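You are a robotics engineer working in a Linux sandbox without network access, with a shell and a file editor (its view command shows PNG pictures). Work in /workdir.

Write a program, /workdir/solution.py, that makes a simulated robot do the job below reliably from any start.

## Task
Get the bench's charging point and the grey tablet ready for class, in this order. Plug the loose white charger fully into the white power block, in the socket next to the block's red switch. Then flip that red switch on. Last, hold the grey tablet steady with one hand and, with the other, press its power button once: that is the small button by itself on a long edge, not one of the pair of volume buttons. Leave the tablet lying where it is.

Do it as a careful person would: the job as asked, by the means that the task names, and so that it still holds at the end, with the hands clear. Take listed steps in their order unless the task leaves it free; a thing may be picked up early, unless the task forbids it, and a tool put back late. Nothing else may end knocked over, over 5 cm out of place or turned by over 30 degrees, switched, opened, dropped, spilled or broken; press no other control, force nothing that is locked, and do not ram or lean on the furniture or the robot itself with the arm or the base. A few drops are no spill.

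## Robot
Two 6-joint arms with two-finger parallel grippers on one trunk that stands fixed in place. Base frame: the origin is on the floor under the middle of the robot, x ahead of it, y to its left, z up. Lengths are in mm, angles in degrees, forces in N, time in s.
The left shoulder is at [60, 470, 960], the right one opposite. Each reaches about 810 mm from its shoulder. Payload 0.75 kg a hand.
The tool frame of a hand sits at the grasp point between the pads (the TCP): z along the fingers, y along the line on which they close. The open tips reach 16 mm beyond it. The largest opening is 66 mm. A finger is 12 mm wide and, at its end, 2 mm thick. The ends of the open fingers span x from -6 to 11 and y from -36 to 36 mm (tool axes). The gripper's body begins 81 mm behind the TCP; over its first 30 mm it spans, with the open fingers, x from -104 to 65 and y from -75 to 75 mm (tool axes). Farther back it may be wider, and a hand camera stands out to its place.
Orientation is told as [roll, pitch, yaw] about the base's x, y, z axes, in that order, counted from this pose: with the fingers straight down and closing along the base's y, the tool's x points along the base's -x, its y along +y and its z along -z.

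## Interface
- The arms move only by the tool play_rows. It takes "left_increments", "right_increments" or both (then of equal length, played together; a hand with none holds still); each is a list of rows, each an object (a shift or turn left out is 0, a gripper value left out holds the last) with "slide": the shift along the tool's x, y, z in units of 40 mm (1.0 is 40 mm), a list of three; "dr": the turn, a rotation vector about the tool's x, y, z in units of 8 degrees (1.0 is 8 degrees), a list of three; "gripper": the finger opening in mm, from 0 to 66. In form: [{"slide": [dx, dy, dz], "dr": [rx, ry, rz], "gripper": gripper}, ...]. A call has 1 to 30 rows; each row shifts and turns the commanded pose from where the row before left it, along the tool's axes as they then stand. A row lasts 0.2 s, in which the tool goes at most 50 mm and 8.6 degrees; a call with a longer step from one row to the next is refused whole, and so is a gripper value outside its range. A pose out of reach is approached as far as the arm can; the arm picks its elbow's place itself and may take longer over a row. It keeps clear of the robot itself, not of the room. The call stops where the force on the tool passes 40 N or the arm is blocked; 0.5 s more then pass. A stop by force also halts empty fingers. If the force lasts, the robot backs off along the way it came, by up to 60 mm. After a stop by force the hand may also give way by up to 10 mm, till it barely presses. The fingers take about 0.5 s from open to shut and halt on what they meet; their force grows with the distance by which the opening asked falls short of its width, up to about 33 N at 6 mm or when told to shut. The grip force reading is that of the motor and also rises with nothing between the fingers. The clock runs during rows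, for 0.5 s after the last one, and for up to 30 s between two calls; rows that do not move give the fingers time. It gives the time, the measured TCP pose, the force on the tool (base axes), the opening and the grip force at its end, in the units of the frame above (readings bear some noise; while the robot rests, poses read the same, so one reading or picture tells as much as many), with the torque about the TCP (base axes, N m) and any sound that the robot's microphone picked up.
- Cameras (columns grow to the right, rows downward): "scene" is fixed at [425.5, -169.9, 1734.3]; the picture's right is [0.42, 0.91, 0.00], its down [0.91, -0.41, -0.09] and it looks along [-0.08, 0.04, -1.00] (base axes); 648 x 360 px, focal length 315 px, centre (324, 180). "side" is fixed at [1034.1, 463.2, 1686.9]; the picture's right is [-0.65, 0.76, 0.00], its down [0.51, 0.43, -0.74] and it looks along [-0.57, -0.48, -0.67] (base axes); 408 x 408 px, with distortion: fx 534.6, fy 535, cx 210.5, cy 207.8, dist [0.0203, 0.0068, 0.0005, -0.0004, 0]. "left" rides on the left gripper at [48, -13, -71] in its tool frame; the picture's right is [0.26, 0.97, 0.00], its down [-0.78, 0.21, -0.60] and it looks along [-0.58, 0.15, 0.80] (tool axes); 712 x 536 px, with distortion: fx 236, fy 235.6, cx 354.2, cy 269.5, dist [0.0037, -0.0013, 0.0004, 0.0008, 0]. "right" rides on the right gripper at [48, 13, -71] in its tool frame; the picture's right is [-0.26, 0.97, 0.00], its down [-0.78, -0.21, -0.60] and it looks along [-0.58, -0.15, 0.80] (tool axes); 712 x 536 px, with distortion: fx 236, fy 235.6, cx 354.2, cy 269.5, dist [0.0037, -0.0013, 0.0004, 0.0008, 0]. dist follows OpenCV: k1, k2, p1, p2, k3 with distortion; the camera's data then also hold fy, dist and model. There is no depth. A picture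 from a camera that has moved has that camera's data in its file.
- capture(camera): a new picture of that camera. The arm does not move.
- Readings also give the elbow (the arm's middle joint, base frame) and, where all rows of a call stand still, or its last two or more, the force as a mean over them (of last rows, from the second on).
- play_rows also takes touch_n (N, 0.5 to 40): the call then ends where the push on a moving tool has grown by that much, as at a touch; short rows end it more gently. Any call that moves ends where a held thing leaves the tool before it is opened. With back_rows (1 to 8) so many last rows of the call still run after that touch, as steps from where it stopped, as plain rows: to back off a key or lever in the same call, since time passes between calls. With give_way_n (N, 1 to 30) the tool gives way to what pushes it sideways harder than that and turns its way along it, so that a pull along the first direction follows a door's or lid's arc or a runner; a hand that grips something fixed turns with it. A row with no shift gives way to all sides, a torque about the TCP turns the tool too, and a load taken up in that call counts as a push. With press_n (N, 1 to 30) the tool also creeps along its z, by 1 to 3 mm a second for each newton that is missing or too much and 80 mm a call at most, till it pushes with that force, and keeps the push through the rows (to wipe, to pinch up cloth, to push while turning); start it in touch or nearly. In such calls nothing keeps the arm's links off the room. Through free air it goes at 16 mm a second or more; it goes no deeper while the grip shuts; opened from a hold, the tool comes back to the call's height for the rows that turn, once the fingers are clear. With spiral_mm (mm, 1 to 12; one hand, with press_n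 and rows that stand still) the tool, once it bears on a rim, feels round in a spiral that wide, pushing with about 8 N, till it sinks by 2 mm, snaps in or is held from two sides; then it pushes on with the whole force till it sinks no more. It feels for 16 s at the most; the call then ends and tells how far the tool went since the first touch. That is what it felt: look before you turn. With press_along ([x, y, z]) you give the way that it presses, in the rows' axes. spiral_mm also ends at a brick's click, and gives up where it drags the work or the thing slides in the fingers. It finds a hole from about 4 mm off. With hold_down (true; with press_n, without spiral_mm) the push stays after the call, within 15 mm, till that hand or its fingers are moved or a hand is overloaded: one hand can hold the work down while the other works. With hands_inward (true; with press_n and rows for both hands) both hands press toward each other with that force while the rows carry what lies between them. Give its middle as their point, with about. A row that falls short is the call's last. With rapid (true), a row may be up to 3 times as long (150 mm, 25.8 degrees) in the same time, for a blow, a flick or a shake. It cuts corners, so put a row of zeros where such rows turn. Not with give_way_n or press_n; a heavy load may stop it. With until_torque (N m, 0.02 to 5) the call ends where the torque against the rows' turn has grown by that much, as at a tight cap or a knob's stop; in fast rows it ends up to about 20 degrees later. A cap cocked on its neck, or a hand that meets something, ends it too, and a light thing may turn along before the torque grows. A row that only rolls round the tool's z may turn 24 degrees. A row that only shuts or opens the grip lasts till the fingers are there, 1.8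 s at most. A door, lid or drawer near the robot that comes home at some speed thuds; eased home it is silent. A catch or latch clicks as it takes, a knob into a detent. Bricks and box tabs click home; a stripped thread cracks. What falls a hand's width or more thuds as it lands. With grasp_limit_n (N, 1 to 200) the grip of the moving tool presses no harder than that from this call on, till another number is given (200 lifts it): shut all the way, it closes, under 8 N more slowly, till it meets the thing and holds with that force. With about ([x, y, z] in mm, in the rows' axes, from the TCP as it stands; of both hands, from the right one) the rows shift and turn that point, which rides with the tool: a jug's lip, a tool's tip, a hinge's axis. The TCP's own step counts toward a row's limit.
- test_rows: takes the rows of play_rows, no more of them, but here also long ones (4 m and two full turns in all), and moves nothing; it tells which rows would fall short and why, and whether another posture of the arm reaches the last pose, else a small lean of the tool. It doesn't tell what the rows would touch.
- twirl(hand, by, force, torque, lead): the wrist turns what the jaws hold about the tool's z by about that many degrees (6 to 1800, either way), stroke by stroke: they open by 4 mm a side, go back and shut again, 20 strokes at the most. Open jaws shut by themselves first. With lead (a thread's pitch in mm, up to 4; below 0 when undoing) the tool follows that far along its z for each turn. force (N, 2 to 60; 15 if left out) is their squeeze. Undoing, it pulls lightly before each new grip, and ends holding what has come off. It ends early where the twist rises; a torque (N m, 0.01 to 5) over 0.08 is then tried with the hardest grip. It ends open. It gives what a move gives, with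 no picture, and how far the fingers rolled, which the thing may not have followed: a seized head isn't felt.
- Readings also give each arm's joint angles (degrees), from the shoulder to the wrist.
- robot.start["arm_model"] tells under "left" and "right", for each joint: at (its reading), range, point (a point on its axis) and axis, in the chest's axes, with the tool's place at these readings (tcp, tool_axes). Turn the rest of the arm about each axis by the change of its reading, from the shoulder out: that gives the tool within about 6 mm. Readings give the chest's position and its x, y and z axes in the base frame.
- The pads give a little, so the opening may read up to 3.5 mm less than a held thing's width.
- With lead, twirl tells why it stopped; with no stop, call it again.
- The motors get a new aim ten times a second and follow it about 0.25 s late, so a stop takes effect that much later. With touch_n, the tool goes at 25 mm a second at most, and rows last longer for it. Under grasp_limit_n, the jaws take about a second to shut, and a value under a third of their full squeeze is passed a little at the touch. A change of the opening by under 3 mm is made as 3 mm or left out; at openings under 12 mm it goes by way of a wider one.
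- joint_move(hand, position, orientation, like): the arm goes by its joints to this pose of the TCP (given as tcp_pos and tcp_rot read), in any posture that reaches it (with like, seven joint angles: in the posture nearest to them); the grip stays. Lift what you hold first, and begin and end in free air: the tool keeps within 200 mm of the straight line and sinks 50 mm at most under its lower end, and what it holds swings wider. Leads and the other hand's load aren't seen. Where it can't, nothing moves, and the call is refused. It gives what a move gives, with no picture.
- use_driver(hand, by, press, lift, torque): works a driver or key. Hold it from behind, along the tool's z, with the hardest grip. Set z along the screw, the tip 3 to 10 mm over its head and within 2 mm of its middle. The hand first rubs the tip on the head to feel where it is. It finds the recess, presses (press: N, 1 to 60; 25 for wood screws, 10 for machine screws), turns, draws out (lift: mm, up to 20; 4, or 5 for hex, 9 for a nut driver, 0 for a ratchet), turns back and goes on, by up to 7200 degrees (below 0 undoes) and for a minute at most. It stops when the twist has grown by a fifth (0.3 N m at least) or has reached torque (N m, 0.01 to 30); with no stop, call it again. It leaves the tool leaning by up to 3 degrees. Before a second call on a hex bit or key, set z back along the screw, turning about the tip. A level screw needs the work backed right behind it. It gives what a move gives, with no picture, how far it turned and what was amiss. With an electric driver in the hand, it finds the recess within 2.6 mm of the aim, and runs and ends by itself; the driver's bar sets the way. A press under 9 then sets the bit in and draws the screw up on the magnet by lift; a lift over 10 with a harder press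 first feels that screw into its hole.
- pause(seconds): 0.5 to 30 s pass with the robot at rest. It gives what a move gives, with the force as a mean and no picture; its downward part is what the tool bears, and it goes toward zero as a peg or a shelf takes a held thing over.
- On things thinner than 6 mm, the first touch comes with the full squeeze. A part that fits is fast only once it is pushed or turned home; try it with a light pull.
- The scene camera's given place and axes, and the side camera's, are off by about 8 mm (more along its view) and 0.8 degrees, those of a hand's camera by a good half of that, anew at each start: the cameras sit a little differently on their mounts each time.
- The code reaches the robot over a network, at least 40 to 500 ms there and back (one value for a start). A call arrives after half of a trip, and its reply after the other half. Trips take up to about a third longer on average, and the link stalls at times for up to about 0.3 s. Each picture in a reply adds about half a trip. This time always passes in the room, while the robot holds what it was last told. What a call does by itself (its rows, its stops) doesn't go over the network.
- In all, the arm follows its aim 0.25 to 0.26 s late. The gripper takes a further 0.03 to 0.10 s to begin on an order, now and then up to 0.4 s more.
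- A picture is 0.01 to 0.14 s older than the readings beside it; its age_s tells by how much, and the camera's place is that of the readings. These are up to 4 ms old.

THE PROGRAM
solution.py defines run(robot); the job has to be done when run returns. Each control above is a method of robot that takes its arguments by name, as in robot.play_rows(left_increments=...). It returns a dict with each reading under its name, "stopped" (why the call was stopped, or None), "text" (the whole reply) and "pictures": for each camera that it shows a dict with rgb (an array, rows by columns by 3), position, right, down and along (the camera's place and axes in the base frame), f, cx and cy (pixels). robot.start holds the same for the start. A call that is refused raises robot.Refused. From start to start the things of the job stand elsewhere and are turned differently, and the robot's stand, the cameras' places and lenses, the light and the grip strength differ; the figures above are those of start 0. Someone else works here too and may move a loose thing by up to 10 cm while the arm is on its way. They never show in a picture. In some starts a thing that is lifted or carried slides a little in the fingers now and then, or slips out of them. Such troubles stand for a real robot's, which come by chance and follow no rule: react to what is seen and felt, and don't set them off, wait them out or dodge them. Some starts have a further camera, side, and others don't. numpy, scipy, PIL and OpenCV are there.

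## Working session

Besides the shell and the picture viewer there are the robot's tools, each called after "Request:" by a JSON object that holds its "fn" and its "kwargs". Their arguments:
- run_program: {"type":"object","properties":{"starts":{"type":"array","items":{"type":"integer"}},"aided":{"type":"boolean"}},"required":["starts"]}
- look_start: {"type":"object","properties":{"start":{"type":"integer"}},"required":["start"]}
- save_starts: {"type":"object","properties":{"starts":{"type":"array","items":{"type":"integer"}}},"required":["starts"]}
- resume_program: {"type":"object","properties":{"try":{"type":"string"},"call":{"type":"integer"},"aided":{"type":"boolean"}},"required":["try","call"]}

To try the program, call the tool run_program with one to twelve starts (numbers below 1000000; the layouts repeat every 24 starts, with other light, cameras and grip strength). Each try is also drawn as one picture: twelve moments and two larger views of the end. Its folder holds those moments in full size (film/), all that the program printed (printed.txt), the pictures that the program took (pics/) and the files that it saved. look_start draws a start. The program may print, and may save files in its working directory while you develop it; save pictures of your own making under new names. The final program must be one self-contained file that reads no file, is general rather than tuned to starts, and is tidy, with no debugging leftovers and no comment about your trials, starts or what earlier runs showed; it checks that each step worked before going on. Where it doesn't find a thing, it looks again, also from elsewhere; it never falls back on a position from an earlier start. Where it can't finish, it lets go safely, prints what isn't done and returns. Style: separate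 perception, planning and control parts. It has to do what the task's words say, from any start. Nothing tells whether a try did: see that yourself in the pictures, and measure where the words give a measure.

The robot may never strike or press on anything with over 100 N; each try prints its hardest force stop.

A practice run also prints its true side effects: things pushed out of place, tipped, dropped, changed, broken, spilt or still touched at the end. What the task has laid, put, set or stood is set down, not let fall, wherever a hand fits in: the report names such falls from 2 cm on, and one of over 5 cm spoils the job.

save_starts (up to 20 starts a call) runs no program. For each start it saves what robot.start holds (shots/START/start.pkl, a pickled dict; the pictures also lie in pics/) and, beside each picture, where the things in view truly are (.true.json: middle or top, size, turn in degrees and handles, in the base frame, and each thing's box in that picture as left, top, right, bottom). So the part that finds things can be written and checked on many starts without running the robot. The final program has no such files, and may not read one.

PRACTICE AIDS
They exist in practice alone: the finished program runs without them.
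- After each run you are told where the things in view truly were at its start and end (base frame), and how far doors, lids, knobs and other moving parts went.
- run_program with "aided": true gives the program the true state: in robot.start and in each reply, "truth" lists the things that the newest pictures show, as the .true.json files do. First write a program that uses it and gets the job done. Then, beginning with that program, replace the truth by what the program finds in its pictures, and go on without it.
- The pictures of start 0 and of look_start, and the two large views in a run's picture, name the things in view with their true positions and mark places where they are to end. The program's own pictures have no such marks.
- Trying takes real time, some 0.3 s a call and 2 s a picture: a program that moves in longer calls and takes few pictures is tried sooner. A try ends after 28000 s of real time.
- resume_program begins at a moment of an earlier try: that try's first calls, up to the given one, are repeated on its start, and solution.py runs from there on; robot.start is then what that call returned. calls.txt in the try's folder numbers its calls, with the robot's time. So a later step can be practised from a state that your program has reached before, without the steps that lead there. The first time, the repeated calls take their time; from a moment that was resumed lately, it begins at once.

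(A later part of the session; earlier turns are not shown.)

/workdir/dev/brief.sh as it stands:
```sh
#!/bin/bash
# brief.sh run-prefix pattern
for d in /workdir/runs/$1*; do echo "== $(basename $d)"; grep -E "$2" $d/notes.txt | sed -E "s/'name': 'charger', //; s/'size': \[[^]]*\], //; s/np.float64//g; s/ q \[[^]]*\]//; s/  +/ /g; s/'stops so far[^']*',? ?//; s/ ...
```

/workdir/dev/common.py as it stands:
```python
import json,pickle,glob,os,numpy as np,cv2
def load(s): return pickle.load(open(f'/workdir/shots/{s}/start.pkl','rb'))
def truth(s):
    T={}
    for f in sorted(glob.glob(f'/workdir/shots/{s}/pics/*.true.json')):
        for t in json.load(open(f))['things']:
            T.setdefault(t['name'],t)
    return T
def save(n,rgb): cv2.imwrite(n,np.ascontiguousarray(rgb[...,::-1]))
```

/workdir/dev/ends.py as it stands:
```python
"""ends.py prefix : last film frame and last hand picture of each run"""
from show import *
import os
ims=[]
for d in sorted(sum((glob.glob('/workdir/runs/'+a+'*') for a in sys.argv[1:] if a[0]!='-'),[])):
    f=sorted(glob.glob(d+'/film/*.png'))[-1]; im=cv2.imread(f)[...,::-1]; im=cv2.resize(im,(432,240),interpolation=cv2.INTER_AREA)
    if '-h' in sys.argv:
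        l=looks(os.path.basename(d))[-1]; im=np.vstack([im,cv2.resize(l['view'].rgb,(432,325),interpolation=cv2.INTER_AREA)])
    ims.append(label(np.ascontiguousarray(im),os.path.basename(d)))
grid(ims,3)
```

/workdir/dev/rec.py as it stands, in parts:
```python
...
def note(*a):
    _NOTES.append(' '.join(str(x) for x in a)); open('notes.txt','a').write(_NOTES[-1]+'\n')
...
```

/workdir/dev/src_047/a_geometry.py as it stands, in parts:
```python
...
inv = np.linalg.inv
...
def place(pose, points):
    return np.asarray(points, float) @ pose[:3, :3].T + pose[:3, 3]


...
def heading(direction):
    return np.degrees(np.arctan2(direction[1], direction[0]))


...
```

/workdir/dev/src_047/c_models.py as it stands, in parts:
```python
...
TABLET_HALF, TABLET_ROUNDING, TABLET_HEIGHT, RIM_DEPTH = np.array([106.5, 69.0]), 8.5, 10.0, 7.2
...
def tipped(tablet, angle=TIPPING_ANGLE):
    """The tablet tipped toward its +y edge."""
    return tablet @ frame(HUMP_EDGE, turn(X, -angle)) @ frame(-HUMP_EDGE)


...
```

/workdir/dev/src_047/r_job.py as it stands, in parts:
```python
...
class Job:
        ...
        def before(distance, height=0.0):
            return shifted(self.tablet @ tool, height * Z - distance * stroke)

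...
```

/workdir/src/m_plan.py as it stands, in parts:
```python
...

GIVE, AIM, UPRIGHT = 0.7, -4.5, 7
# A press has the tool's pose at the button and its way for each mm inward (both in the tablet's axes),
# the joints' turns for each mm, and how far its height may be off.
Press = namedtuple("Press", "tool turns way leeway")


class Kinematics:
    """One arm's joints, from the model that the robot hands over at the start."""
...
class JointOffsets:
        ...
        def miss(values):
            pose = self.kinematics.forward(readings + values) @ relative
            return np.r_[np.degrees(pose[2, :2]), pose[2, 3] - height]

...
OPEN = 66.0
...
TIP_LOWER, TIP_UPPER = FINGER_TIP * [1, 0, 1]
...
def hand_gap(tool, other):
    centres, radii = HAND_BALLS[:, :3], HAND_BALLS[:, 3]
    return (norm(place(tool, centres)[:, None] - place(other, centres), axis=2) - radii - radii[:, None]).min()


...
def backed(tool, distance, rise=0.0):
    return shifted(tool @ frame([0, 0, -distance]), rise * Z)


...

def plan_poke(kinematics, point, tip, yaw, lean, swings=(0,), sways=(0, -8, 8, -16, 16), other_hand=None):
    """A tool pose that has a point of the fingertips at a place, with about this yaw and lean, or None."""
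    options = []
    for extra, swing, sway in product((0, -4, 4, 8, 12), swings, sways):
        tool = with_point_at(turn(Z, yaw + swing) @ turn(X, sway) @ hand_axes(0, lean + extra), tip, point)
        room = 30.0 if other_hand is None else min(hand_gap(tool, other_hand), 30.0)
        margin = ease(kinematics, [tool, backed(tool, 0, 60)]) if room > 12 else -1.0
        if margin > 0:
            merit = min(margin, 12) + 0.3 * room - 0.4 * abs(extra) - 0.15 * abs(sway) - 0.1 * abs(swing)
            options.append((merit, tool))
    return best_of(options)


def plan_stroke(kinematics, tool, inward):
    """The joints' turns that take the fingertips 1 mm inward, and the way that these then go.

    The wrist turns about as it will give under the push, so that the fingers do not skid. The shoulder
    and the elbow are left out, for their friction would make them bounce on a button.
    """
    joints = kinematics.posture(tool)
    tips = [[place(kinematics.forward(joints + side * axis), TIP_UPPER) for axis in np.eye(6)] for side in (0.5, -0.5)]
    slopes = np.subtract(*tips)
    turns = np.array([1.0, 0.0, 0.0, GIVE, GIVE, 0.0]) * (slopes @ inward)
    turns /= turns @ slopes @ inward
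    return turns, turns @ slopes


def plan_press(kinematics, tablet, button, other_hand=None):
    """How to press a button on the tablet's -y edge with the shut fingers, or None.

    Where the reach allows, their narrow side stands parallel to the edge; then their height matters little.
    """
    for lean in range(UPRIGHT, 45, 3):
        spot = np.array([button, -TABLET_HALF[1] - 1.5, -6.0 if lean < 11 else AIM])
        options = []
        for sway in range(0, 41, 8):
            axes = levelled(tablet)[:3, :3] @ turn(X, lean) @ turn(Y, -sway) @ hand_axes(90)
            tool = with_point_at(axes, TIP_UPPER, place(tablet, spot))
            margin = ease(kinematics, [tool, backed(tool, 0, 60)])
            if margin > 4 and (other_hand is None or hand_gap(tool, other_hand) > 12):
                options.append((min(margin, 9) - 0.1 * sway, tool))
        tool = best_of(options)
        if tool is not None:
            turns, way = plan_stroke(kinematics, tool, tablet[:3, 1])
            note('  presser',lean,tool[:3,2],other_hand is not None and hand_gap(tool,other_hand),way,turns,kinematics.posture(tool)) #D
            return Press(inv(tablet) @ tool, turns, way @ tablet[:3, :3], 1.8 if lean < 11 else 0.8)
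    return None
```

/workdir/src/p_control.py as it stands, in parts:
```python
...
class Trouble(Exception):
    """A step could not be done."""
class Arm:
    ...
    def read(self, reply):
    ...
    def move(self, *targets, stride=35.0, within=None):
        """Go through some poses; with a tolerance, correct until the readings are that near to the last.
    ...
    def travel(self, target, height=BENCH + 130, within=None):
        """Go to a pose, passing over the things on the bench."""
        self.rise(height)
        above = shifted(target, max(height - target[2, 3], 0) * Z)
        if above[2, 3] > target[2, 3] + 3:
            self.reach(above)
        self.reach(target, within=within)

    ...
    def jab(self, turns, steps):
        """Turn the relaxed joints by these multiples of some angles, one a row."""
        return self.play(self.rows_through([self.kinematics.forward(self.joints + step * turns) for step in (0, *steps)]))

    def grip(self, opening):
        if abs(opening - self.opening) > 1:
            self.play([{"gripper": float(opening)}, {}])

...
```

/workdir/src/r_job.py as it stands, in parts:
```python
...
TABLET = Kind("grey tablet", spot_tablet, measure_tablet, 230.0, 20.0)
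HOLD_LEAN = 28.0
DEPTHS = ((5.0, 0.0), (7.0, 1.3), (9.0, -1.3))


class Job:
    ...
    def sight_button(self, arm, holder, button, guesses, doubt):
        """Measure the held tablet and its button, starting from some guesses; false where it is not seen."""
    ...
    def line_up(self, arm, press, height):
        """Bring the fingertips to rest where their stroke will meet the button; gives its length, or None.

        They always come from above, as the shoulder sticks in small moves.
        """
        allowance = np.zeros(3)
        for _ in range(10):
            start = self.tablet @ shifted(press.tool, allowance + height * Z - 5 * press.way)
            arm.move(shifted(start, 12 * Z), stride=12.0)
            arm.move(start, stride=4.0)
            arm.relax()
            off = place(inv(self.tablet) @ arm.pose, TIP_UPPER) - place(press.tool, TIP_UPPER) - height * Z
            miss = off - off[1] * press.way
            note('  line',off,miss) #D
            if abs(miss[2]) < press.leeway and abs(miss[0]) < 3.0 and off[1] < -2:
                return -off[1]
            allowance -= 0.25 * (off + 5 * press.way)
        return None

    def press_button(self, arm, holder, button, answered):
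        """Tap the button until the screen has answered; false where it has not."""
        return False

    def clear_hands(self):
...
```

```bash
cd /workdir; cat runs/058*/notes.txt | grep -E "TAP|presser|RESULT|holdfit| hold|near" | cut -c1-220
```

```text
  holdfit 1.0 177 [-1.16  2.76 -2.01  1.04  0.11 -0.02] [ 0.   -0.02  0.04  1.26  1.52  0.85] -89.99999999999999 39.99999999999999
19 hold[ 4.03  0.27 -2.21] t 201.6 [372.   228.   730.84] q [  19.5   37.2  124.3   87.9   36.  -151.9] F [-2.1  2.4 21. ] w 37.0 3.0 ['stops so far: 1, the hardest at 40 N']
  presser 19 [ 0.41  0.3  -0.86] 34.399453889758405 [-1.31  1.    0.06] [ 0.13 -0.   -0.    0.01 -0.05 -0.  ] [ 61.65  65.69  48.77 -19.82  39.47 -12.04]
  near 0.96 184 [ 1.53 -2.12 -1.26 -0.32  0.14 -0.93] [-0.07 -4.71] [0.16 0.26 0.25 0.16 0.17 0.13] [418.0, 101.0, 720.0]
  near 0.91 144 [ 0.37  0.64  0.35  0.34 -0.01 -0.05] [-0.05 -4.38] [0.23 0.6  0.33 0.33 0.16 0.13] [418.0, 101.0, 720.0]
  presser 19 [ 0.41  0.29 -0.86] 36.60093256946236 [-1.32  1.03  0.07] [ 0.13 -0.   -0.    0.01 -0.05 -0.  ] [ 61.62  65.41  49.54 -20.63  39.32 -10.48]
TAP 0 dark [ 78.1 -70.5  -3.9] -3.6 True 1
TAP 1 lit [ 75.8 -70.5  -5. ] -5.7 False 0
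TAP 0 lit [ 77.3 -70.5  -5.3] -4.4 True 1
TAP 1 dark [ 79.1 -70.5  -4.9] -5.8 True 1
TAP 0 lit [ 77.9 -70.5  -4.1] -5.5 True 0
TAP 1 dark [ 78.3 -70.5  -4.7] -7.1 True 1
  presser 19 [ 0.41  0.29 -0.86] 36.60093256946236 [-1.32  1.03  0.07] [ 0.13 -0.   -0.    0.01 -0.05 -0.  ] [ 61.62  65.41  49.54 -20.63  39.32 -10.48]
  near 0.96 184 [4.54 1.37 0.53 0.08 0.19 0.17] [-0.25 -4.3 ] [0.18 0.31 0.27 0.21 0.2  0.15] [422.0, 103.0, 720.0]
  near 0.88 149 [ 0.47  0.23 -0.21 -0.04 -0.06 -0.04] [-0.19 -4.34] [0.24 0.58 0.3  0.31 0.17 0.16] [422.0, 103.0, 720.0]
  presser 22 [ 0.41  0.34 -0.85] 41.58117780503821 [-1.32  1.02  0.07] [ 0.13 -0.   -0.    0.01 -0.05 -0.  ] [ 60.76  64.66  51.9  -19.88  34.8  -10.35]
TAP 0 lit [ 78.8 -70.5  -4.1] -5.6 False 2
TAP 1 lit [ 80.2 -70.5  -4.6] -9.0 False 0
TAP 0 lit [ 78.4 -70.5  -3.9] -6.8 True 1
TAP 1 dark [ 78.3 -70.5  -5.2] -8.2 False 0
TAP 0 dark [ 79.1 -70.5  -4. ] -4.0 True 1
TAP 1 lit [ 76.9 -70.5  -4.5] -6.9 True 1
  presser 22 [ 0.41  0.34 -0.85] 41.58117780503821 [-1.32  1.02  0.07] [ 0.13 -0.   -0.    0.01 -0.05 -0.  ] [ 60.76  64.66  51.9  -19.88  34.8  -10.35]
  near 0.97 183 [ 0.39  0.64 -0.03 -0.27 -0.13  0.06] [-0.06 -4.61] [0.16 0.26 0.25 0.17 0.18 0.13] [424.0, 103.0, 720.0]
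  near 0.89 149 [ 0.09  0.13  0.1   0.3   0.11 -0.08] [-0.17 -4.31] [0.23 0.58 0.31 0.34 0.16 0.14] [424.0, 103.0, 720.0]
  presser 22 [ 0.41  0.34 -0.85] 40.86677535882657 [-1.32  1.02  0.07] [ 0.13 -0.   -0.    0.01 -0.05 -0.  ] [ 60.77  64.89  51.42 -19.78  35.04 -10.47]
TAP 0 dark [ 76.8 -70.5  -4.7] -5.6 True 1
TAP 1 lit [ 75.5 -70.5  -4.2] -0.7 False 0
TAP 0 lit [ 76.8 -70.5  -4.9] -4.6 True 1
TAP 1 dark [ 77.9 -70.5  -3.8] -6.5 True 1
RESULT [347.0, 173.0, 713.0] 89.0
  holdfit 0.89 175 [ 1.48 -0.11 -0.81  0.18  0.25 -0.14] [ 0.   -0.09 -0.19  1.07  2.56  0.18] -90.00000000000001 39.99999999999996
394 hold[ 2.09  0.8  -2.  ] t 763.1 [375.33 232.84 731.31] q [  18.8   36.9  124.4   88.1   35.3 -151.5] F [-4.1 -0.4 20.9] w 37.0 3.1 ['stops so far: 1, the hardest at 40 N']
  presser 22 [ 0.4   0.36 -0.85] 42.06663748972221 [-1.27  0.97  0.07] [ 0.13 -0.   -0.    0.01 -0.04 -0.  ] [ 60.24  65.65  49.42 -16.76  35.33 -15.83]
  near 0.96 180 [ 1.36 -0.16 -0.9  -0.17  0.38 -1.14] [-0.29 -4.57] [0.17 0.33 0.28 0.24 0.19 0.15] [427.0, 107.0, 720.0]
  near 0.94 156 [ 0.84  0.98 -0.24  0.36  0.07 -0.02] [-0.36 -4.21] [0.19 0.42 0.34 0.27 0.19 0.14] [427.0, 107.0, 720.0]
  presser 22 [ 0.53  0.32 -0.79] 40.71580178777258 [-1.3   0.99  0.06] [ 0.13 -0.   -0.    0.   -0.05 -0.  ] [ 62.99  65.57  52.82 -36.07  33.09   4.25]
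TAP 0 lit [ 75.9 -70.5  -4.8] -7.2 True 0
TAP 1 dark [ 77.4 -70.5  -4.6] -9.5 False 0
TAP 0 dark [ 78.5 -70.5  -4.7] -6.5 True 1
TAP 1 lit [ 77.6 -70.5  -3.9] -5.3 True 1
TAP 0 dark [ 78.8 -70.5  -4.4] -4.9 False 0
TAP 1 dark [ 79.  -70.5  -4. ] -4.6 True 1
  presser 22 [ 0.53  0.32 -0.79] 40.71580178777258 [-1.3   0.99  0.06] [ 0.13 -0.   -0.    0.   -0.05 -0.  ] [ 62.99  65.57  52.82 -36.07  33.09   4.25]
  near 0.95 184 [ 3.27  0.86 -0.14 -0.07 -0.17  0.01] [-0.19 -4.28] [0.21 0.32 0.31 0.23 0.23 0.17] [431.0, 108.0, 720.0]
  near 0.93 161 [0.47 1.15 4.16 0.34 0.09 0.2 ] [-0.29 -3.94] [0.19 0.36 0.36 0.24 0.2  0.14] [431.0, 109.0, 720.0]
  presser 25 [ 0.4   0.39 -0.83] 46.337623242939884 [-1.29  0.99  0.07] [ 0.13 -0.   -0.    0.01 -0.04 -0.  ] [ 59.62  65.02  51.28 -16.3   31.59 -14.5 ]
TAP 0 lit [ 76.9 -70.5  -5. ] -4.9 False 0
TAP 1 lit [ 77.8 -70.5  -5.1] -6.7 True 1
TAP 0 dark [ 80.5 -70.5  -3.8] -2.5 False 0
TAP 1 dark [ 75.8 -70.5  -4.8] -6.3 False 0
TAP 0 dark [ 78.9 -70.5  -3.8] -5.1 False 0
TAP 1 dark [ 76.5 -70.5  -4.7] -6.3 True 1
  presser 25 [ 0.4   0.39 -0.83] 46.337623242939884 [-1.29  0.99  0.07] [ 0.13 -0.   -0.    0.01 -0.04 -0.  ] [ 59.62  65.02  51.28 -16.3   31.59 -14.5 ]
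  near 0.95 184 [ 1.49 -0.44 -3.75 -0.4  -0.07  0.17] [-0.23 -4.34] [0.18 0.31 0.3  0.22 0.21 0.15] [433.0, 110.0, 720.0]
```

```bash
cd /workdir/dev; grep -l "grasp_limit" e*.py; grep -l "touch_n" e*.py; grep -l "press_along\|press_n" e*.py; grep -c "" e2[0-8].py; cat lib.py | head -60
```

```text
e15.py
e17.py
e18.py
e4.py
e9.py
e20.py:34
e21.py:35
e22.py:49
e23.py:14
e24.py:15
e25.py:19
e26.py:28
e27.py:38
e28.py:30
import glob,pickle,json,sys
for _f in sorted(glob.glob('/workdir/src/[a-y]_*.py')): exec(compile(open(_f).read(),_f,'exec'),globals())
from common import load,truth,save
from vis0 import pics,getlog
np.set_printoptions(precision=2,suppress=True,linewidth=200)
def toolpose(o,h): return frame(o[h+'_tcp_pos'],Rotation.from_euler('xyz',o[h+'_tcp_rot'],degrees=True).as_matrix()@FINGERS_DOWN)
def draw(view,model,pose,im=None,k=1,col=(0,255,0)):
    if im is None: im=cv2.resize(view.rgb,None,fx=k,fy=k,interpolation=cv2.INTER_CUBIC)
    e=visible_edges(view,model,pose); P=place(pose,e.point); u=(view.project(P)+.5)*k-.5; n=view.outward(P,e.along@pose[:3,:3].T)
    for a,b in zip(u,n): cv2.line(im,tuple((a*16).astype(int)),tuple(((a+b*4)*16).astype(int)),col,1,cv2.LINE_AA,4)
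    return im
def crop(im,c,w,h,k=1): return cv2.getRectSubPix(im,(w,h),(float(c[0]*k),float(c[1]*k)))
def grid(ims,cols,name='/workdir/dev/a.png'):
    ims=list(ims)
    while len(ims)%cols: ims.append(ims[0]*0)
    save(name,np.vstack([np.hstack(ims[i:i+cols]) for i in range(0,len(ims),cols)]))
def label(im,t): cv2.putText(im,str(t),(3,14),0,.45,(0,0,0),3);cv2.putText(im,str(t),(3,14),0,.45,(255,255,0),1); return im
```

```bash
cd /workdir; cp -r src dev/src_058; python3 - <<'E'
import re
p='src/m_plan.py'; s=open(p).read()
s=s.replace('''GIVE, AIM, UPRIGHT = 0.7, -4.5, 7
# A press has the tool's pose at the button and its way for each mm inward (both in the tablet's axes),
# the joints' turns for each mm, and how far its height may be off.
Press = namedtuple("Press", "tool turns way leeway")


''','')
s=s.replace('''def plan_stroke(''','''# A press has the tool's pose at the button and its way for each mm inward (both in the tablet's axes),
# and the joints' turns for each mm.
Press = namedtuple("Press", "tool way turns")


def plan_stroke(''')
s=s.replace("0.0, GIVE, GIVE, 0.0]","0.0, 0.7, 0.7, 0.0]")
s=s.replace("other_hand=None):\n    \"\"\"How to press","other_hand):\n    \"\"\"How to press")
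s=s.replace('''    Where the reach allows, their narrow side stands parallel to the edge; then their height matters little.
    """
    for lean in range(UPRIGHT, 45, 3):
        spot = np.array([button, -TABLET_HALF[1] - 1.5, -6.0 if lean < 11 else AIM])''','''    They stand as upright as the reach allows; the more they lean, the higher they must be to miss the rim.
    """
    for lean in range(7, 45, 3):
        spot = np.array([button, -TABLET_HALF[1] - 1.5, min(-5.5 + 0.05 * lean, -4.4)])''')
s=s.replace("if margin > 4 and (other_hand is None or hand_gap(tool, other_hand) > 12):","if margin > 4 and hand_gap(tool, other_hand) > 12:")
s=s.replace("other_hand is not None and hand_gap(tool,other_hand),way","hand_gap(tool,other_hand),way")
s=s.replace("return Press(inv(tablet) @ tool, turns, way @ tablet[:3, :3], 1.8 if lean < 11 else 0.8)\n    return None","""return Press(inv(tablet) @ tool, way @ tablet[:3, :3], turns)
    return None


def plan_jab(distance):
    \"\"\"Depths, one a row, that meet a button this far off too slowly to bounce, push it in and come back.\"\"\"
    approach = np.linspace(0, distance + 1, int(distance / 1.1) + 2)[1:]
    return [*approach, *(distance + np.array([2.8, 5, 7, 7, 2])), 0, -1]""")
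open(p,'w').write(s)

p='src/r_job.py'; s=open(p).read()
s=s.replace('''HOLD_LEAN = 28.0
DEPTHS = ((5.0, 0.0), (7.0, 1.3), (9.0, -1.3))
''','').replace("HOLD_LEAN","40.0")
s=s.replace("abs(miss[2]) < press.leeway","abs(miss[2]) < 0.9")
s=s.replace('''        """Tap the button until the screen has answered; false where it has not."""
        return False
''','''        """Tap the held tablet's button unless the screen has answered; false where it still has not."""
        lying, self.tablet = self.tablet, tipped(self.tablet)
        lookout = plan_poke(arm.kinematics, place(self.tablet, [button + 5, -TABLET_HALF[1] - 7, 34]), TIP_UPPER,
                            heading(self.tablet[:3, 1]) - 10, 24.0, (0, -10, -20), other_hand=holder.pose)
        if lookout is None:
            raise Trouble("the power button is out of reach")
        arm.travel(backed(lookout, 35, 20), within=10.0)
        if not self.sight_button(arm, holder, button, [self.tablet, tipped(lying, 2.0), lying], [7, 7, 5, 2, 2, 3]):
            return False
        arm.move(self.tablet @ inv(tipped(lying)) @ lookout, stride=20.0, within=6.0)
        self.sight_button(arm, holder, button, [self.tablet], [2.5, 2.5, 2.5, 1, 1, 1])
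        press = plan_press(arm.kinematics, self.tablet, button, holder.pose)
        if press is None:
            raise Trouble("the power button is out of reach")
        arm.grip(0)
        for height in (0.0, 0.5, -0.7, 1.2):
            distance = self.line_up(arm, press, height)
            if distance is None or answered():
                break
            arm.heard,holder.heard=[],[]; before=place(inv(self.tablet)@arm.pose,TIP_UPPER)+distance*press.way #D
            arm.jab(press.turns, plan_jab(distance))
            note('TAP',before.round(1),round(place(inv(self.tablet)@arm.pose,TIP_UPPER)[2],1),answered(),arm.heard+holder.heard) #D
            if answered():
                break
        arm.move(backed(arm.pose, 20, 45), stride=15.0)
        arm.grip(OPEN)
        return answered()
''')
open(p,'w').write(s)
E
dev/mk.sh e5.py
```

```text
(no output)
```

Request:
{"fn": "run_program", "kwargs": {"starts": [110,111,112,113,114,115,116,117], "aided": false}}

```text
start 110: the program ran to its end; ended at 282 s after 164 calls; force stops 1, the hardest at 40 N; side effects: none; picture: runs/059_start110/film.png
truly, at the start (base frame, mm): charger middle [408.0, 11.0, 736.0], turned 70.0 degrees; desk socket middle [627.0, -235.0, 746.0], turned -90.0 degrees; power block switch middle [547.0, -230.0, 748.0], turned to -12.0 degrees (shut -12.0, open 12.0); tablet middle [340.0, 120.0, 710.0], turned 90.0 degrees; grey tablet volume down button middle [306.0, 52.0, 712.0], slid to -0.0 (shut 0.0, open 0.0); charging plug middle [465.0, 101.0, 708.0], turned 0.0 degrees; charging lead middle [538.0, -46.0, 711.0]; spray bottle trigger middle [780.0, 63.0, 930.0], turned to -0.0 degrees (shut 0.0, open 20.0)
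truly, at the end (base frame, mm): charger middle [627.0, -234.0, 771.0], turned -90.0 degrees; desk socket middle [627.0, -235.0, 746.0], turned -90.0 degrees; power block switch middle [547.0, -230.0, 748.0], turned to 11.9 degrees (shut -12.0, open 12.0); tablet middle [342.0, 120.0, 710.0], turned 91.0 degrees; grey tablet power button middle [420.0, 52.0, 712.0], slid to -0.0 (shut 0.0, open 0.0); charging plug middle [465.0, 101.0, 708.0], turned -6.0 degrees
truly, parts that move: power block switch turns from -12 (shut) to 12 (open) degrees: -12 at the start, -12 to 11.9 on the way, 11.9 at the end; grey tablet volume down button slides from 0 (shut) to 0 (open) mm: -0 at the start, -0 to -0 on the way, -0 at the end; spray bottle trigger turns from 0 (shut) to 20 (open) degrees: -0 at the start, -0 to -0 on the way, -0 at the end; grey tablet volume up button slides from 0 (shut) to 0 (open) mm: -0 at the start, -0 to -0 on the way, -0 at the end; grey tablet power button slides from 0 (shut) to 0 (open) mm: -0 at the start, -0 to -0 on the way, -0 at the end

start 111: the program ran to its end; ended at 266 s after 151 calls; force stops 0; side effects: none; picture: runs/059_start111/film.png
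truly, at the start (base frame, mm): charger middle [279.0, -90.0, 736.0], turned -39.0 degrees; desk socket middle [627.0, -285.0, 746.0], turned -90.0 degrees; power block switch middle [547.0, -280.0, 748.0], turned to -12.0 degrees (shut -12.0, open 12.0); tablet middle [340.0, 70.0, 710.0], turned 90.0 degrees; grey tablet power button middle [418.0, 2.0, 712.0], slid to -0.0 (shut 0.0, open 0.0); charging plug middle [465.0, 51.0, 708.0], turned 0.0 degrees; charging lead middle [431.0, -84.0, 710.0]; spray bottle trigger middle [780.0, 13.0, 930.0], turned to -0.0 degrees (shut 0.0, open 20.0)
truly, at the end (base frame, mm): charger middle [627.0, -285.0, 771.0], turned -90.0 degrees; desk socket middle [627.0, -285.0, 746.0], turned -90.0 degrees; power block switch middle [547.0, -280.0, 748.0], turned to 12.0 degrees (shut -12.0, open 12.0); tablet middle [342.0, 70.0, 710.0], turned 90.0 degrees; grey tablet power button middle [420.0, 2.0, 712.0], slid to -0.0 (shut 0.0, open 0.0); charging lead middle [533.0, -136.0, 715.0]
truly, parts that move: power block switch turns from -12 (shut) to 12 (open) degrees: -12 at the start, -12 to 12 on the way, 12 at the end; grey tablet power button slides from 0 (shut) to 0 (open) mm: -0 at the start, -0 to -0 on the way, -0 at the end; spray bottle trigger turns from 0 (shut) to 20 (open) degrees: -0 at the start, -0 to -0 on the way, -0 at the end; grey tablet volume up button slides from 0 (shut) to 0 (open) mm: -0 at the start, -0 to -0 on the way, -0 at the end; grey tablet volume down button slides from 0 (shut) to 0 (open) mm: -0 at the start, -0 to -0 on the way, -0 at the end

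start 112: the program ran to its end; ended at 198 s after 126 calls; force stops 1, the hardest at 40 N; side effects: none; picture: runs/059_start112/film.png
truly, at the start (base frame, mm): charger middle [404.0, -158.0, 736.0], turned 116.0 degrees; desk socket middle [627.0, -285.0, 746.0], turned -90.0 degrees; power block switch middle [547.0, -280.0, 748.0], turned to -12.0 degrees (shut -12.0, open 12.0); tablet middle [340.0, 70.0, 710.0], turned 90.0 degrees; grey tablet power button middle [418.0, 2.0, 712.0], slid to -0.0 (shut 0.0, open 0.0); charging plug middle [465.0, 51.0, 708.0], turned 0.0 degrees; charging lead middle [560.0, -128.0, 710.0]; spray bottle trigger middle [780.0, 13.0, 930.0], turned to -0.0 degrees (shut 0.0, open 20.0)
truly, at the end (base frame, mm): charger middle [627.0, -284.0, 771.0], turned -90.0 degrees; desk socket middle [627.0, -285.0, 746.0], turned -90.0 degrees; power block switch middle [547.0, -280.0, 748.0], turned to 11.9 degrees (shut -12.0, open 12.0); tablet middle [341.0, 70.0, 710.0], turned 89.0 degrees; grey tablet power button middle [417.0, -1.0, 712.0], slid to -0.0 (shut 0.0, open 0.0); tablet middle [510.0, 565.0, 710.0], turned 176.0 degrees
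truly, parts that move: power block switch turns from -12 (shut) to 12 (open) degrees: -12 at the start, -12 to 11.9 on the way, 11.9 at the end; grey tablet power button slides from 0 (shut) to 0 (open) mm: -0 at the start, -0 to -0 on the way, -0 at the end; spray bottle trigger turns from 0 (shut) to 20 (open) degrees: -0 at the start, -0 to -0 on the way, -0 at the end; grey tablet volume down button slides from 0 (shut) to 0 (open) mm: -0 at the start, -0 to -0 on the way, -0 at the end; grey tablet volume up button slides from 0 (shut) to 0 (open) mm: -0 at the start, -0 to -0 on the way, -0 at the end

start 113: the program ran to its end; ended at 198 s after 129 calls; force stops 0; side effects: none; picture: runs/059_start113/film.png
truly, at the start (base frame, mm): charger middle [362.0, -39.0, 736.0], turned -40.0 degrees; desk socket middle [627.0, -235.0, 746.0], turned -90.0 degrees; power block switch middle [547.0, -230.0, 748.0], turned to -12.0 degrees (shut -12.0, open 12.0); tablet middle [340.0, 120.0, 710.0], turned 90.0 degrees; grey tablet power button middle [418.0, 52.0, 712.0], slid to -0.0 (shut 0.0, open 0.0); charging plug middle [465.0, 101.0, 708.0], turned 0.0 degrees; charging lead middle [490.0, -23.0, 711.0]
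truly, at the end (base frame, mm): charger middle [627.0, -234.0, 771.0], turned -90.0 degrees; desk socket middle [627.0, -235.0, 746.0], turned -90.0 degrees; power block switch middle [547.0, -230.0, 748.0], turned to 11.9 degrees (shut -12.0, open 12.0); tablet middle [341.0, 121.0, 710.0], turned 90.0 degrees; grey tablet power button middle [419.0, 52.0, 712.0], slid to -0.0 (shut 0.0, open 0.0); tablet middle [510.0, 615.0, 710.0], turned 176.0 degrees; charging plug middle [465.0, 101.0, 708.0], turned 0.0 degrees
truly, parts that move: power block switch turns from -12 (shut) to 12 (open) degrees: -12 at the start, -12 to 11.9 on the way, 11.9 at the end; grey tablet power button slides from 0 (shut) to 0 (open) mm: -0 at the start, -0 to -0 on the way, -0 at the end; spray bottle trigger turns from 0 (shut) to 20 (open) degrees: -0 at the start, -0 to -0 on the way, -0 at the end; grey tablet volume down button slides from 0 (shut) to 0 (open) mm: -0 at the start, -0 to -0 on the way, -0 at the end; grey tablet volume up button slides from 0 (shut) to 0 (open) mm: -0 at the start, -0 to -0 on the way, -0 at the end

start 114: the program ran to its end; ended at 157 s after 104 calls; force stops 0; side effects: none; picture: runs/059_start114/film.png
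truly, at the start (base frame, mm): charger middle [306.0, -75.0, 736.0], turned -6.0 degrees; desk socket middle [577.0, -235.0, 746.0], turned -90.0 degrees; power block switch middle [497.0, -230.0, 748.0], turned to -12.0 degrees (shut -12.0, open 12.0); tablet middle [290.0, 120.0, 710.0], turned 90.0 degrees; charging plug middle [415.0, 101.0, 708.0], turned 0.0 degrees; charging lead middle [416.0, -15.0, 710.0]; spray bottle trigger middle [730.0, 63.0, 930.0], turned to -0.0 degrees (shut 0.0, open 20.0); spray bottle middle [730.0, 100.0, 840.0], turned 90.0 degrees
truly, at the end (base frame, mm): charger middle [577.0, -235.0, 771.0], turned -90.0 degrees; desk socket middle [577.0, -235.0, 746.0], turned -90.0 degrees; power block switch middle [497.0, -230.0, 748.0], turned to 11.9 degrees (shut -12.0, open 12.0); tablet middle [292.0, 120.0, 710.0], turned 90.0 degrees; tablet middle [460.0, 615.0, 710.0], turned 176.0 degrees; charging plug middle [415.0, 101.0, 708.0], turned 0.0 degrees; highlighter middle [671.0, 315.0, 713.0], turned 95.0 degrees; pen middle [680.0, 375.0, 710.0], turned -4.0 degrees
truly, parts that move: power block switch turns from -12 (shut) to 12 (open) degrees: -12 at the start, -12 to 11.9 on the way, 11.9 at the end; spray bottle trigger turns from 0 (shut) to 20 (open) degrees: -0 at the start, -0 to -0 on the way, -0 at the end; grey tablet power button slides from 0 (shut) to 0 (open) mm: -0 at the start, -0 to -0 on the way, -0 at the end; grey tablet volume down button slides from 0 (shut) to 0 (open) mm: -0 at the start, -0 to -0 on the way, -0 at the end; grey tablet volume up button slides from 0 (shut) to 0 (open) mm: -0 at the start, -0 to -0 on the way, -0 at the end

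start 115: the program ran to its end; ended at 252 s after 136 calls; force stops 5, the hardest at 40 N; side effects: none; picture: runs/059_start115/film.png
truly, at the start (base frame, mm): charger middle [350.0, -57.0, 737.0], turned 53.0 degrees; desk socket middle [627.0, -235.0, 746.0], turned -90.0 degrees; power block switch middle [547.0, -230.0, 748.0], turned to -12.0 degrees (shut -12.0, open 12.0); tablet middle [340.0, 120.0, 710.0], turned 90.0 degrees; grey tablet power button middle [418.0, 52.0, 712.0], slid to -0.0 (shut 0.0, open 0.0); charging plug middle [465.0, 101.0, 708.0], turned 0.0 degrees; charging lead middle [490.0, -88.0, 711.0]; spray bottle trigger middle [780.0, 63.0, 930.0], turned to -0.0 degrees (shut 0.0, open 20.0)
truly, at the end (base frame, mm): charger middle [627.0, -235.0, 771.0], turned -90.0 degrees; desk socket middle [627.0, -235.0, 746.0], turned -90.0 degrees; power block switch middle [547.0, -230.0, 748.0], turned to 12.0 degrees (shut -12.0, open 12.0); tablet middle [342.0, 121.0, 710.0], turned 89.0 degrees; tablet middle [510.0, 615.0, 710.0], turned 176.0 degrees; charging plug middle [465.0, 101.0, 708.0], turned 0.0 degrees
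truly, parts that move: power block switch turns from -12 (shut) to 12 (open) degrees: -12 at the start, -12 to 12 on the way, 12 at the end; grey tablet power button slides from 0 (shut) to 0 (open) mm: -0 at the start, -0 to -0 on the way, -0 at the end; spray bottle trigger turns from 0 (shut) to 20 (open) degrees: -0 at the start, -0 to -0 on the way, -0 at the end; grey tablet volume down button slides from 0 (shut) to 0 (open) mm: -0 at the start, -0 to -0 on the way, -0 at the end; grey tablet volume up button slides from 0 (shut) to 0 (open) mm: -0 at the start, -0 to -0 on the way, -0 at the end

start 116: the program ran to its end; ended at 237 s after 142 calls; force stops 1, the hardest at 40 N; side effects: none; picture: runs/059_start116/film.png
truly, at the start (base frame, mm): charger middle [392.0, -140.0, 736.0], turned -59.0 degrees; desk socket middle [627.0, -285.0, 746.0], turned -90.0 degrees; power block switch middle [547.0, -280.0, 748.0], turned to -12.0 degrees (shut -12.0, open 12.0); tablet middle [340.0, 70.0, 710.0], turned 90.0 degrees; grey tablet power button middle [418.0, 2.0, 712.0], slid to -0.0 (shut 0.0, open 0.0); charging plug middle [465.0, 51.0, 708.0], turned 0.0 degrees; charging lead middle [515.0, -94.0, 711.0]; spray bottle trigger middle [780.0, 13.0, 930.0], turned to -0.0 degrees (shut 0.0, open 20.0)
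truly, at the end (base frame, mm): charger middle [627.0, -285.0, 771.0], turned -90.0 degrees; desk socket middle [627.0, -285.0, 746.0], turned -90.0 degrees; power block switch middle [547.0, -280.0, 748.0], turned to 11.9 degrees (shut -12.0, open 12.0); tablet middle [341.0, 71.0, 710.0], turned 92.0 degrees; grey tablet power button middle [421.0, 5.0, 712.0], slid to -0.0 (shut 0.0, open 0.0); tablet middle [510.0, 565.0, 710.0], turned 176.0 degrees
truly, parts that move: power block switch turns from -12 (shut) to 12 (open) degrees: -12 at the start, -12 to 11.9 on the way, 11.9 at the end; grey tablet power button slides from 0 (shut) to 0 (open) mm: -0 at the start, -0 to -0 on the way, -0 at the end; spray bottle trigger turns from 0 (shut) to 20 (open) degrees: -0 at the start, -0 to -0 on the way, -0 at the end; grey tablet volume down button slides from 0 (shut) to 0 (open) mm: -0 at the start, -0 to -0 on the way, -0 at the end; grey tablet volume up button slides from 0 (shut) to 0 (open) mm: -0 at the start, -0 to -0 on the way, -0 at the end

start 117: the program ran to its end; ended at 269 s after 192 calls; force stops 0; side effects: none; picture: runs/059_start117/film.png
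truly, at the start (base frame, mm): charger middle [305.0, -73.0, 736.0], turned -82.0 degrees; desk socket middle [627.0, -235.0, 746.0], turned -90.0 degrees; power block switch middle [547.0, -230.0, 748.0], turned to -12.0 degrees (shut -12.0, open 12.0); tablet middle [340.0, 120.0, 710.0], turned 90.0 degrees; grey tablet volume down button middle [306.0, 52.0, 712.0], slid to -0.0 (shut 0.0, open 0.0); grey tablet volume up button middle [284.0, 52.0, 712.0], slid to -0.0 (shut 0.0, open 0.0); charging plug middle [465.0, 101.0, 708.0], turned 0.0 degrees; charging lead middle [476.0, -42.0, 711.0]; spray bottle trigger middle [780.0, 63.0, 930.0], turned to -0.0 degrees (shut 0.0, open 20.0)
truly, at the end (base frame, mm): charger middle [627.0, -235.0, 771.0], turned -90.0 degrees; desk socket middle [627.0, -235.0, 746.0], turned -90.0 degrees; power block switch middle [547.0, -230.0, 748.0], turned to 11.9 degrees (shut -12.0, open 12.0); tablet middle [342.0, 121.0, 710.0], turned 91.0 degrees; grey tablet power button middle [421.0, 53.0, 712.0], slid to -0.0 (shut 0.0, open 0.0); tablet middle [510.0, 615.0, 710.0], turned 176.0 degrees; charging plug middle [465.0, 101.0, 708.0], turned 3.0 degrees
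truly, parts that move: power block switch turns from -12 (shut) to 12 (open) degrees: -12 at the start, -12 to 11.9 on the way, 11.9 at the end; grey tablet volume down button slides from 0 (shut) to 0 (open) mm: -0 at the start, -0 to -0 on the way, -0 at the end; grey tablet volume up button slides from 0 (shut) to 0 (open) mm: -0 at the start, -0 to -0 on the way, -0 at the end; spray bottle trigger turns from 0 (shut) to 20 (open) degrees: -0 at the start, -0 to -0 on the way, -0 at the end; grey tablet power button slides from 0 (shut) to 0 (open) mm: -0 at the start, -0 to -0 on the way, -0 at the end
```

```bash
cd /workdir; dev/brief.sh 059 'TAP|TROUBLE|presser|stopped' 170; cd dev; python3 ends.py 059
```

```text
== 059_start110
72 press t 118.0 [ 640.01 -254.24 803.52] F [14.6 2.1 1.7] w 29.2 26.1 ['the right tool went since the first touch: [0.3, -0.1, -0.1]', 'the force on the tool passed its 
94 press t 151.2 [ 637.47 -252.2 790.61] F [21.7 4.4 0. ] w 29.2 26.3 ['the right tool went since the first touch: [-1.7, 2.3, -13.2]', 'it sank and bears again, or is he
 presser 7 [ 0.53 0.1 -0.84] 34.20543720817179 [-1.13 1.02 0.02] [ 0.13 -0. -0. 0.01 -0.05 -0. ] [ 61.84 61.59 58.29 -36.93 44.72 -2.3 ]
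TAP [ 77.1 -70.5 -4.9] -4.7 True ['click']
== 059_start111
71 press t 117.9 [ 622.16 -291.3 786.27] F [-13.2 -0.4 0. ] w 29.1 33.1 ['the right tool went since the first touch: [-1.8, -4.7, -7.1]', 'it sank and bears again, or is 
 presser 7 [ 0.01 0.12 -0.99] 31.757449029878217 [-1.08 1.07 0.03] [ 0.14 -0. -0. 0.03 -0.05 -0. ] [ 51.07 59.91 54.91 4.71 59.6 -37.96]
TAP [ 76.8 -70.5 -4.7] -5.2 True ['click']
== 059_start112
43 press t 61.0 [ 629.89 -287.47 803.04] F [7.6 0.1 1.7] w 29.0 33.0 ['the right tool went since the first touch: [0.3, -0.2, -0.1]', 'the force on the tool passed its li
55 press t 90.7 [ 626.01 -285.56 790.56] F [-25.7 -0.9 -0.7] w 29.0 33.4 ['the right tool went since the first touch: [-5.5, 2.7, -12.7]', 'it sank and bears again, or is
 presser 7 [ 0. 0.12 -0.99] 31.564190591016313 [-1.07 1.05 0.03] [ 0.14 -0. -0. 0.03 -0.05 -0. ] [ 50.88 60.48 54. 4.81 60.03 -39.07]
TAP [ 78. -70.5 -5.2] -7.6 True ['click']
== 059_start113
50 press t 79.7 [ 628.76 -248.24 790.5 ] F [-13.2 -1.9 0.1] w 29.0 25.8 ['the right tool went since the first touch: [-3.8, 3.1, -12.4]', 'it sank and bears again, or is 
 presser 7 [ 0.41 0.1 -0.91] 15.223538178529111 [-1.17 1.05 0.03] [ 0.13 -0. -0. 0.01 -0.06 -0. ] [ 60.69 61.57 55.15 -24.54 48.6 -11.68]
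TAP [ 77.4 -70.5 -4.7] -6.4 True ['click']
== 059_start114
39 press t 55.6 [ 585.84 -237.08 794.41] F [-8.2 -1.7 -0.5] w 29.0 33.0 ['the right tool went since the first touch: [-1.1, -1.3, -10.4]', 'it sank and bears again, or is
 presser 7 [ 0.28 0.12 -0.95] 14.409853260713774 [-1.25 1.01 0.04] [ 0.14 -0. -0. 0.02 -0.06 -0. ] [ 62.48 59.24 58.11 -14.5 50.03 -18.15]
TAP [ 80.1 -70.5 -5.1] -6.0 True ['click']
== 059_start115
57 press t 107.0 [ 626.53 -243.83 787.97] F [-34.4 -9.7 -2.1] w 29.1 23.9 ['the right tool went since the first touch: [-0.2, 0.5, -1.7]', 'the force on the tool passed i
 presser 7 [ 0.41 0.1 -0.91] 16.747500590747137 [-1.17 1.04 0.03] [ 0.13 -0. -0. 0.01 -0.06 -0. ] [ 60.83 61.46 55.89 -24.71 47.94 -11.58]
== 059_start116
53 press t 88.1 [ 634.95 -295.02 788.23] F [ 8.5 0.7 -2.5] w 29.0 32.1 ['the right tool went since the first touch: [-2.1, 0.5, -2.9]', 'the force on the tool passed its 
 presser 7 [ 0.14 0.12 -0.98] 31.03092002051197 [-1.03 1.03 0.03] [ 0.13 -0. -0. 0.03 -0.04 -0. ] [ 51.95 58.26 58.61 -2.9 52.84 -34.61]
TAP [ 77.5 -70.5 -4.8] -5.4 True ['click']
== 059_start117
57 press t 80.0 [ 622.24 -222. 791.75] F [-20.5 -4.7 0.5] w 29.0 32.9 ['the right tool went since the first touch: [-3.7, 1.5, -12.2]', 'it sank and bears again, or is he
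 presser 7 [ 0.53 0.08 -0.84] 16.753722141287696 [-1.23 1.05 0.02] [ 0.13 -0. -0. 0. -0.06 -0. ] [ 64.94 62.37 57.13 -37.46 47.36 1.64]
TAP [ 79.9 -70.5 -4.5] -4.1 False []
TAP [ 76.9 -70.5 -5.1] -5.2 False []
TAP [ 78.2 -70.5 -5. ] -6.3 False []
TAP [ 79.3 -70.5 -3.7] -2.1 True ['click']
```

View /workdir/dev/a.png

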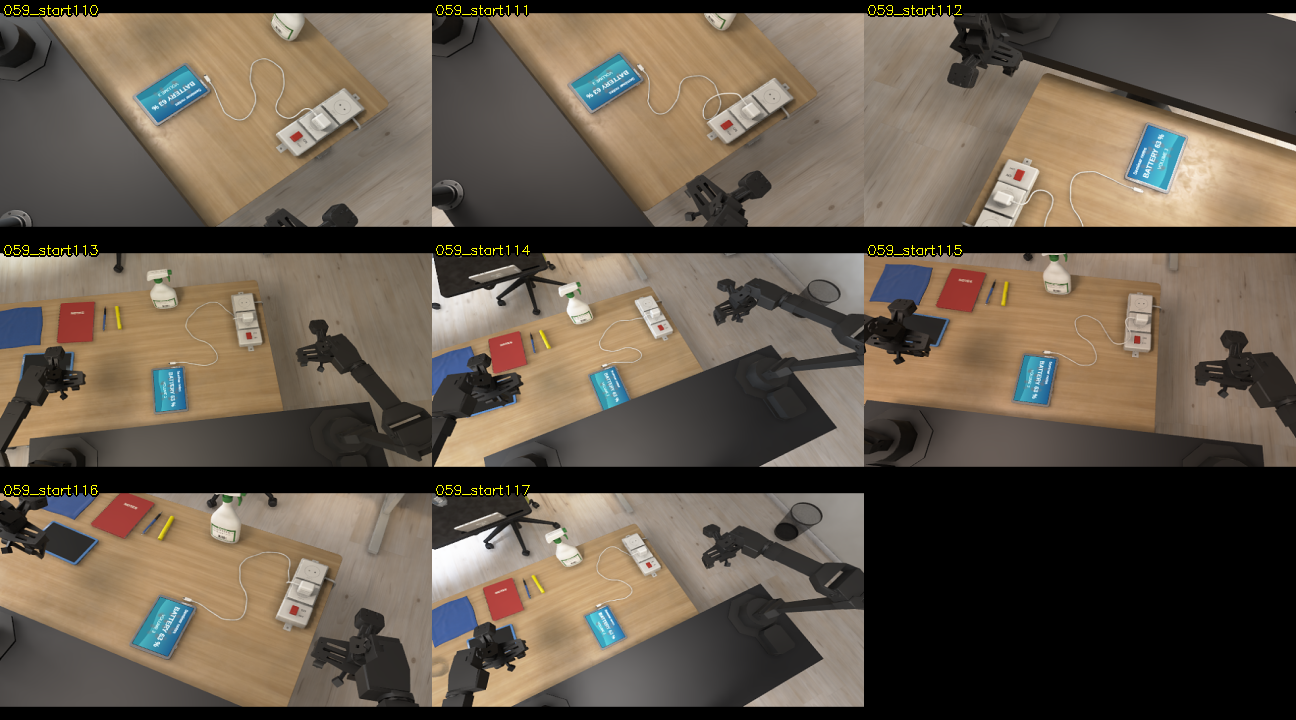

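```bash
cd /workdir; sed -n '/holdfit/,$p' runs/059_start115/notes.txt | cut -c1-220; echo; sed -n '/presser/,$p' runs/059_start117/notes.txt | cut -c1-150; for r in 110 111 112 113 114 116; do echo $r; grep -E "  line" runs/059_start$r/notes.txt | cut -c1-100; done
```

```text
  holdfit 0.99 162 [-0.04 -3.18  2.35 -0.44 -0.62 -0.17] [ 0.   -0.07 -0.16  1.04 -0.5  -0.08] -90.00000000000001 40.000000000000014
96 touch[-0.29 -1.46  0.72] t 185.2 [375.51 175.66 734.46] q [  27.5   38.2  116.6   81.2   36.6 -139.1] F [-9.1  4.3  7.9] w 36.1 0.0 ['stops so far: 5, the hardest at 40 N']
97 hold[ 2.93 -1.42 -1.03] t 189.2 [378.73 175.71 732.71] q [  26.9   39.   117.    86.    37.2 -144.4] F [-2.4 -0.9 19.4] w 36.7 1.8 ['stops so far: 5, the hardest at 40 N']
  near 0.96 175 [ 0.56 -2.05 -0.36 -0.13  0.04 -1.95] [ 0.11 -4.52] [0.15 0.32 0.31 0.23 0.19 0.13] None
  near 0.86 140 [ 0.37 -0.07 -0.53  0.17  0.1  -0.  ] [ 0.01 -4.35] [0.2  0.58 0.33 0.32 0.15 0.14] None
  presser 7 [ 0.41  0.1  -0.91] 16.747500590747137 [-1.17  1.04  0.03] [ 0.13 -0.   -0.    0.01 -0.06 -0.  ] [ 60.83  61.46  55.89 -24.71  47.94 -11.58]
  line [ 6.92 -8.07 -6.12] [-2.76 -0.   -5.25]
  line [ 6.62 -4.11  2.35] [ 1.7  -0.    2.79]
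  line [ 7.29 -2.37  3.7 ] [ 4.45 -0.    3.96]
  line [ 2.2  -9.86 -4.68] [-9.62 -0.   -3.62]
  line [ 9.19 -1.2   4.11] [ 7.75 -0.    4.24]
  line [ 5.77 -2.74  1.24] [ 2.49 -0.    1.54]
  line [ 5.23 -4.8  -1.  ] [-0.52 -0.   -0.49]
  screen 287 0.78 [-1.11 -0.92 -0.33]
  screen 287 0.78 [-1.1  -0.92 -0.32]

  presser 7 [ 0.53  0.08 -0.84] 16.753722141287696 [-1.23  1.05  0.02] [ 0.13 -0.   -0.    0.   -0.06 -0.  ] [ 64.94  62.37  57.13 -37.46  47.36   1.6
  line [ 7.3  -4.25  0.28] [1.92 0.   0.61]
  screen 293 0.0 [0.01 0.05 0.09]
  screen 293 0.0 [0.01 0.05 0.09]
TAP [ 79.9 -70.5  -4.5] -4.1 False []
  screen 293 0.0 [0.01 0.06 0.09]
  line [ 7.26 -5.25  1.98] [0.62 0.   2.4 ]
  line [ 6.94 -3.5   0.93] [2.52 0.   1.21]
  line [ 6.4  -3.85  1.07] [1.54 0.   1.37]
  line [ 5.25 -6.86 -2.44] [-3.43  0.   -1.9 ]
  line [ 5.7  -5.38 -0.85] [-1.11  0.   -0.43]
  screen 293 0.0 [0.01 0.06 0.1 ]
  screen 293 0.0 [0.01 0.06 0.09]
TAP [ 76.9 -70.5  -5.1] -5.2 False []
  screen 293 0.0 [0.01 0.05 0.09]
  line [ 6.97 -4.7   1.57] [1.02 0.   1.95]
  line [ 5.   -7.58 -0.33] [-4.59  0.    0.27]
  line [ 8.37 -2.43  3.37] [5.29 0.   3.56]
  line [ 6.73 -4.5   0.56] [1.03 0.   0.92]
  line [ 5.84 -4.43  0.51] [0.23 0.   0.86]
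  screen 293 0.0 [0.01 0.05 0.09]
  screen 293 0.0 [0.01 0.06 0.09]
TAP [ 78.2 -70.5  -5. ] -6.3 False []
  screen 293 0.0 [0.01 0.06 0.1 ]
  line [10.   -2.06  7.76] [7.4  0.   7.93]
  line [ 6.23 -3.83  1.21] [1.39 0.   1.51]
  line [ 4.37 -6.55 -3.46] [-3.91  0.   -2.94]
  line [ 6.58 -4.18 -0.12] [1.28 0.   0.21]
  screen 293 0.0 [0.01 0.06 0.09]
  screen 293 0.74 [-1.02 -0.81 -0.34]
TAP [ 79.3 -70.5  -3.7] -2.1 True ['click']
  screen 293 0.74 [-1.03 -0.82 -0.39]
  screen 293 0.74 [-1.03 -0.82 -0.38]
110
  line [ 5.58 -6.48 -4.95] [-1.8   0.   -4.34]
  line [ 5.56 -5.8   0.59] [-1.04  0.    1.14]
  line [ 5.27 -5.39 -0.27] [-0.87  0.    0.24]
111
  line [ 4.4  -4.15 -4.27] [-0.33  0.   -3.83]
  line [ 5.92 -5.81  1.92] [-0.7   0.    2.54]
  line [ 7.04 -3.9   2.57] [2.6  0.   2.99]
  line [ 9.21 -3.74  2.89] [4.95 0.   3.29]
  line [ 6.21 -4.42  1.53] [1.17 0.   2.01]
  line [ 6.07 -6.82 -0.26] [-1.7   0.    0.47]
112
  line [ 7.99 -1.9   1.26] [ 5.88 -0.    1.45]
  line [ 5.1  -4.3   0.92] [ 0.33 -0.    1.35]
  line [ 6.47 -5.87 -0.68] [-0.05 -0.   -0.09]
113
  line [ 5.38 -4.34 -5.65] [ 0.14 -0.   -5.17]
  line [ 6.75 -4.22  2.18] [ 1.65 -0.    2.66]
  line [ 6.2  -4.31  5.  ] [ 1.   -0.    5.48]
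  line [ 7.03 -3.55  6.35] [ 2.74 -0.    6.74]
  line [ 6.78 -3.87  3.06] [ 2.11 -0.    3.49]
  line [ 6.75 -6.5  -0.28] [-1.11 -0.    0.45]
114
  line [ 7.26 -4.5  -0.53] [ 1.61 -0.    0.  ]
116
  line [ 4.77 -5.33 -4.98] [-0.85 -0.   -4.4 ]
  line [ 4.6  -5.15  1.6 ] [-0.83 -0.    2.16]
  line [ 9.48 -1.34  4.57] [ 8.07 -0.    4.72]
  line [ 5.74 -3.48  0.74] [ 2.07 -0.    1.12]
  line [ 3.77 -5.58  0.97] [-2.13 -0.    1.58]
  line [ 6.05 -4.23  5.15] [ 1.58 -0.    5.61]
  line [ 6.14 -4.69  2.93] [ 1.19 -0.    3.44]
  line [ 5.08 -5.62 -2.33] [-0.85 -0.   -1.72]
  line [ 5.49 -5.65 -3.32] [-0.47 -0.   -2.71]
  line [ 4.83 -5.51 -0.25] [-0.98 -0.    0.35]
```

```bash
cd /workdir; grep -E "stopped|passed its" runs/059_start115/notes.txt | cut -c1-330; grep -n -i "stop" runs/059_start115/calls.txt | cut -c1-200 | head; head -5 runs/059_start115/calls.txt | cut -c1-200
```

```text
57 press t 107.0 [ 626.53 -243.83  787.97] q [ 16.1  62.5  40.9  21.5  70.  -82.1] F [-34.4  -9.7  -2.1] w 29.1 23.9 ['the right tool went since the first touch: [-0.2, 0.5, -1.7]', 'stops so far: 5, the hardest at 40 N', 'stopped in row 10 (right hand): the force on the tool passed its limit at 40 N (the readings are from after
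1 2.8 s play_rows
2 5.0 s play_rows
3 5.4 s capture
4 6.0 s capture
5 11.3 s play_rows
```

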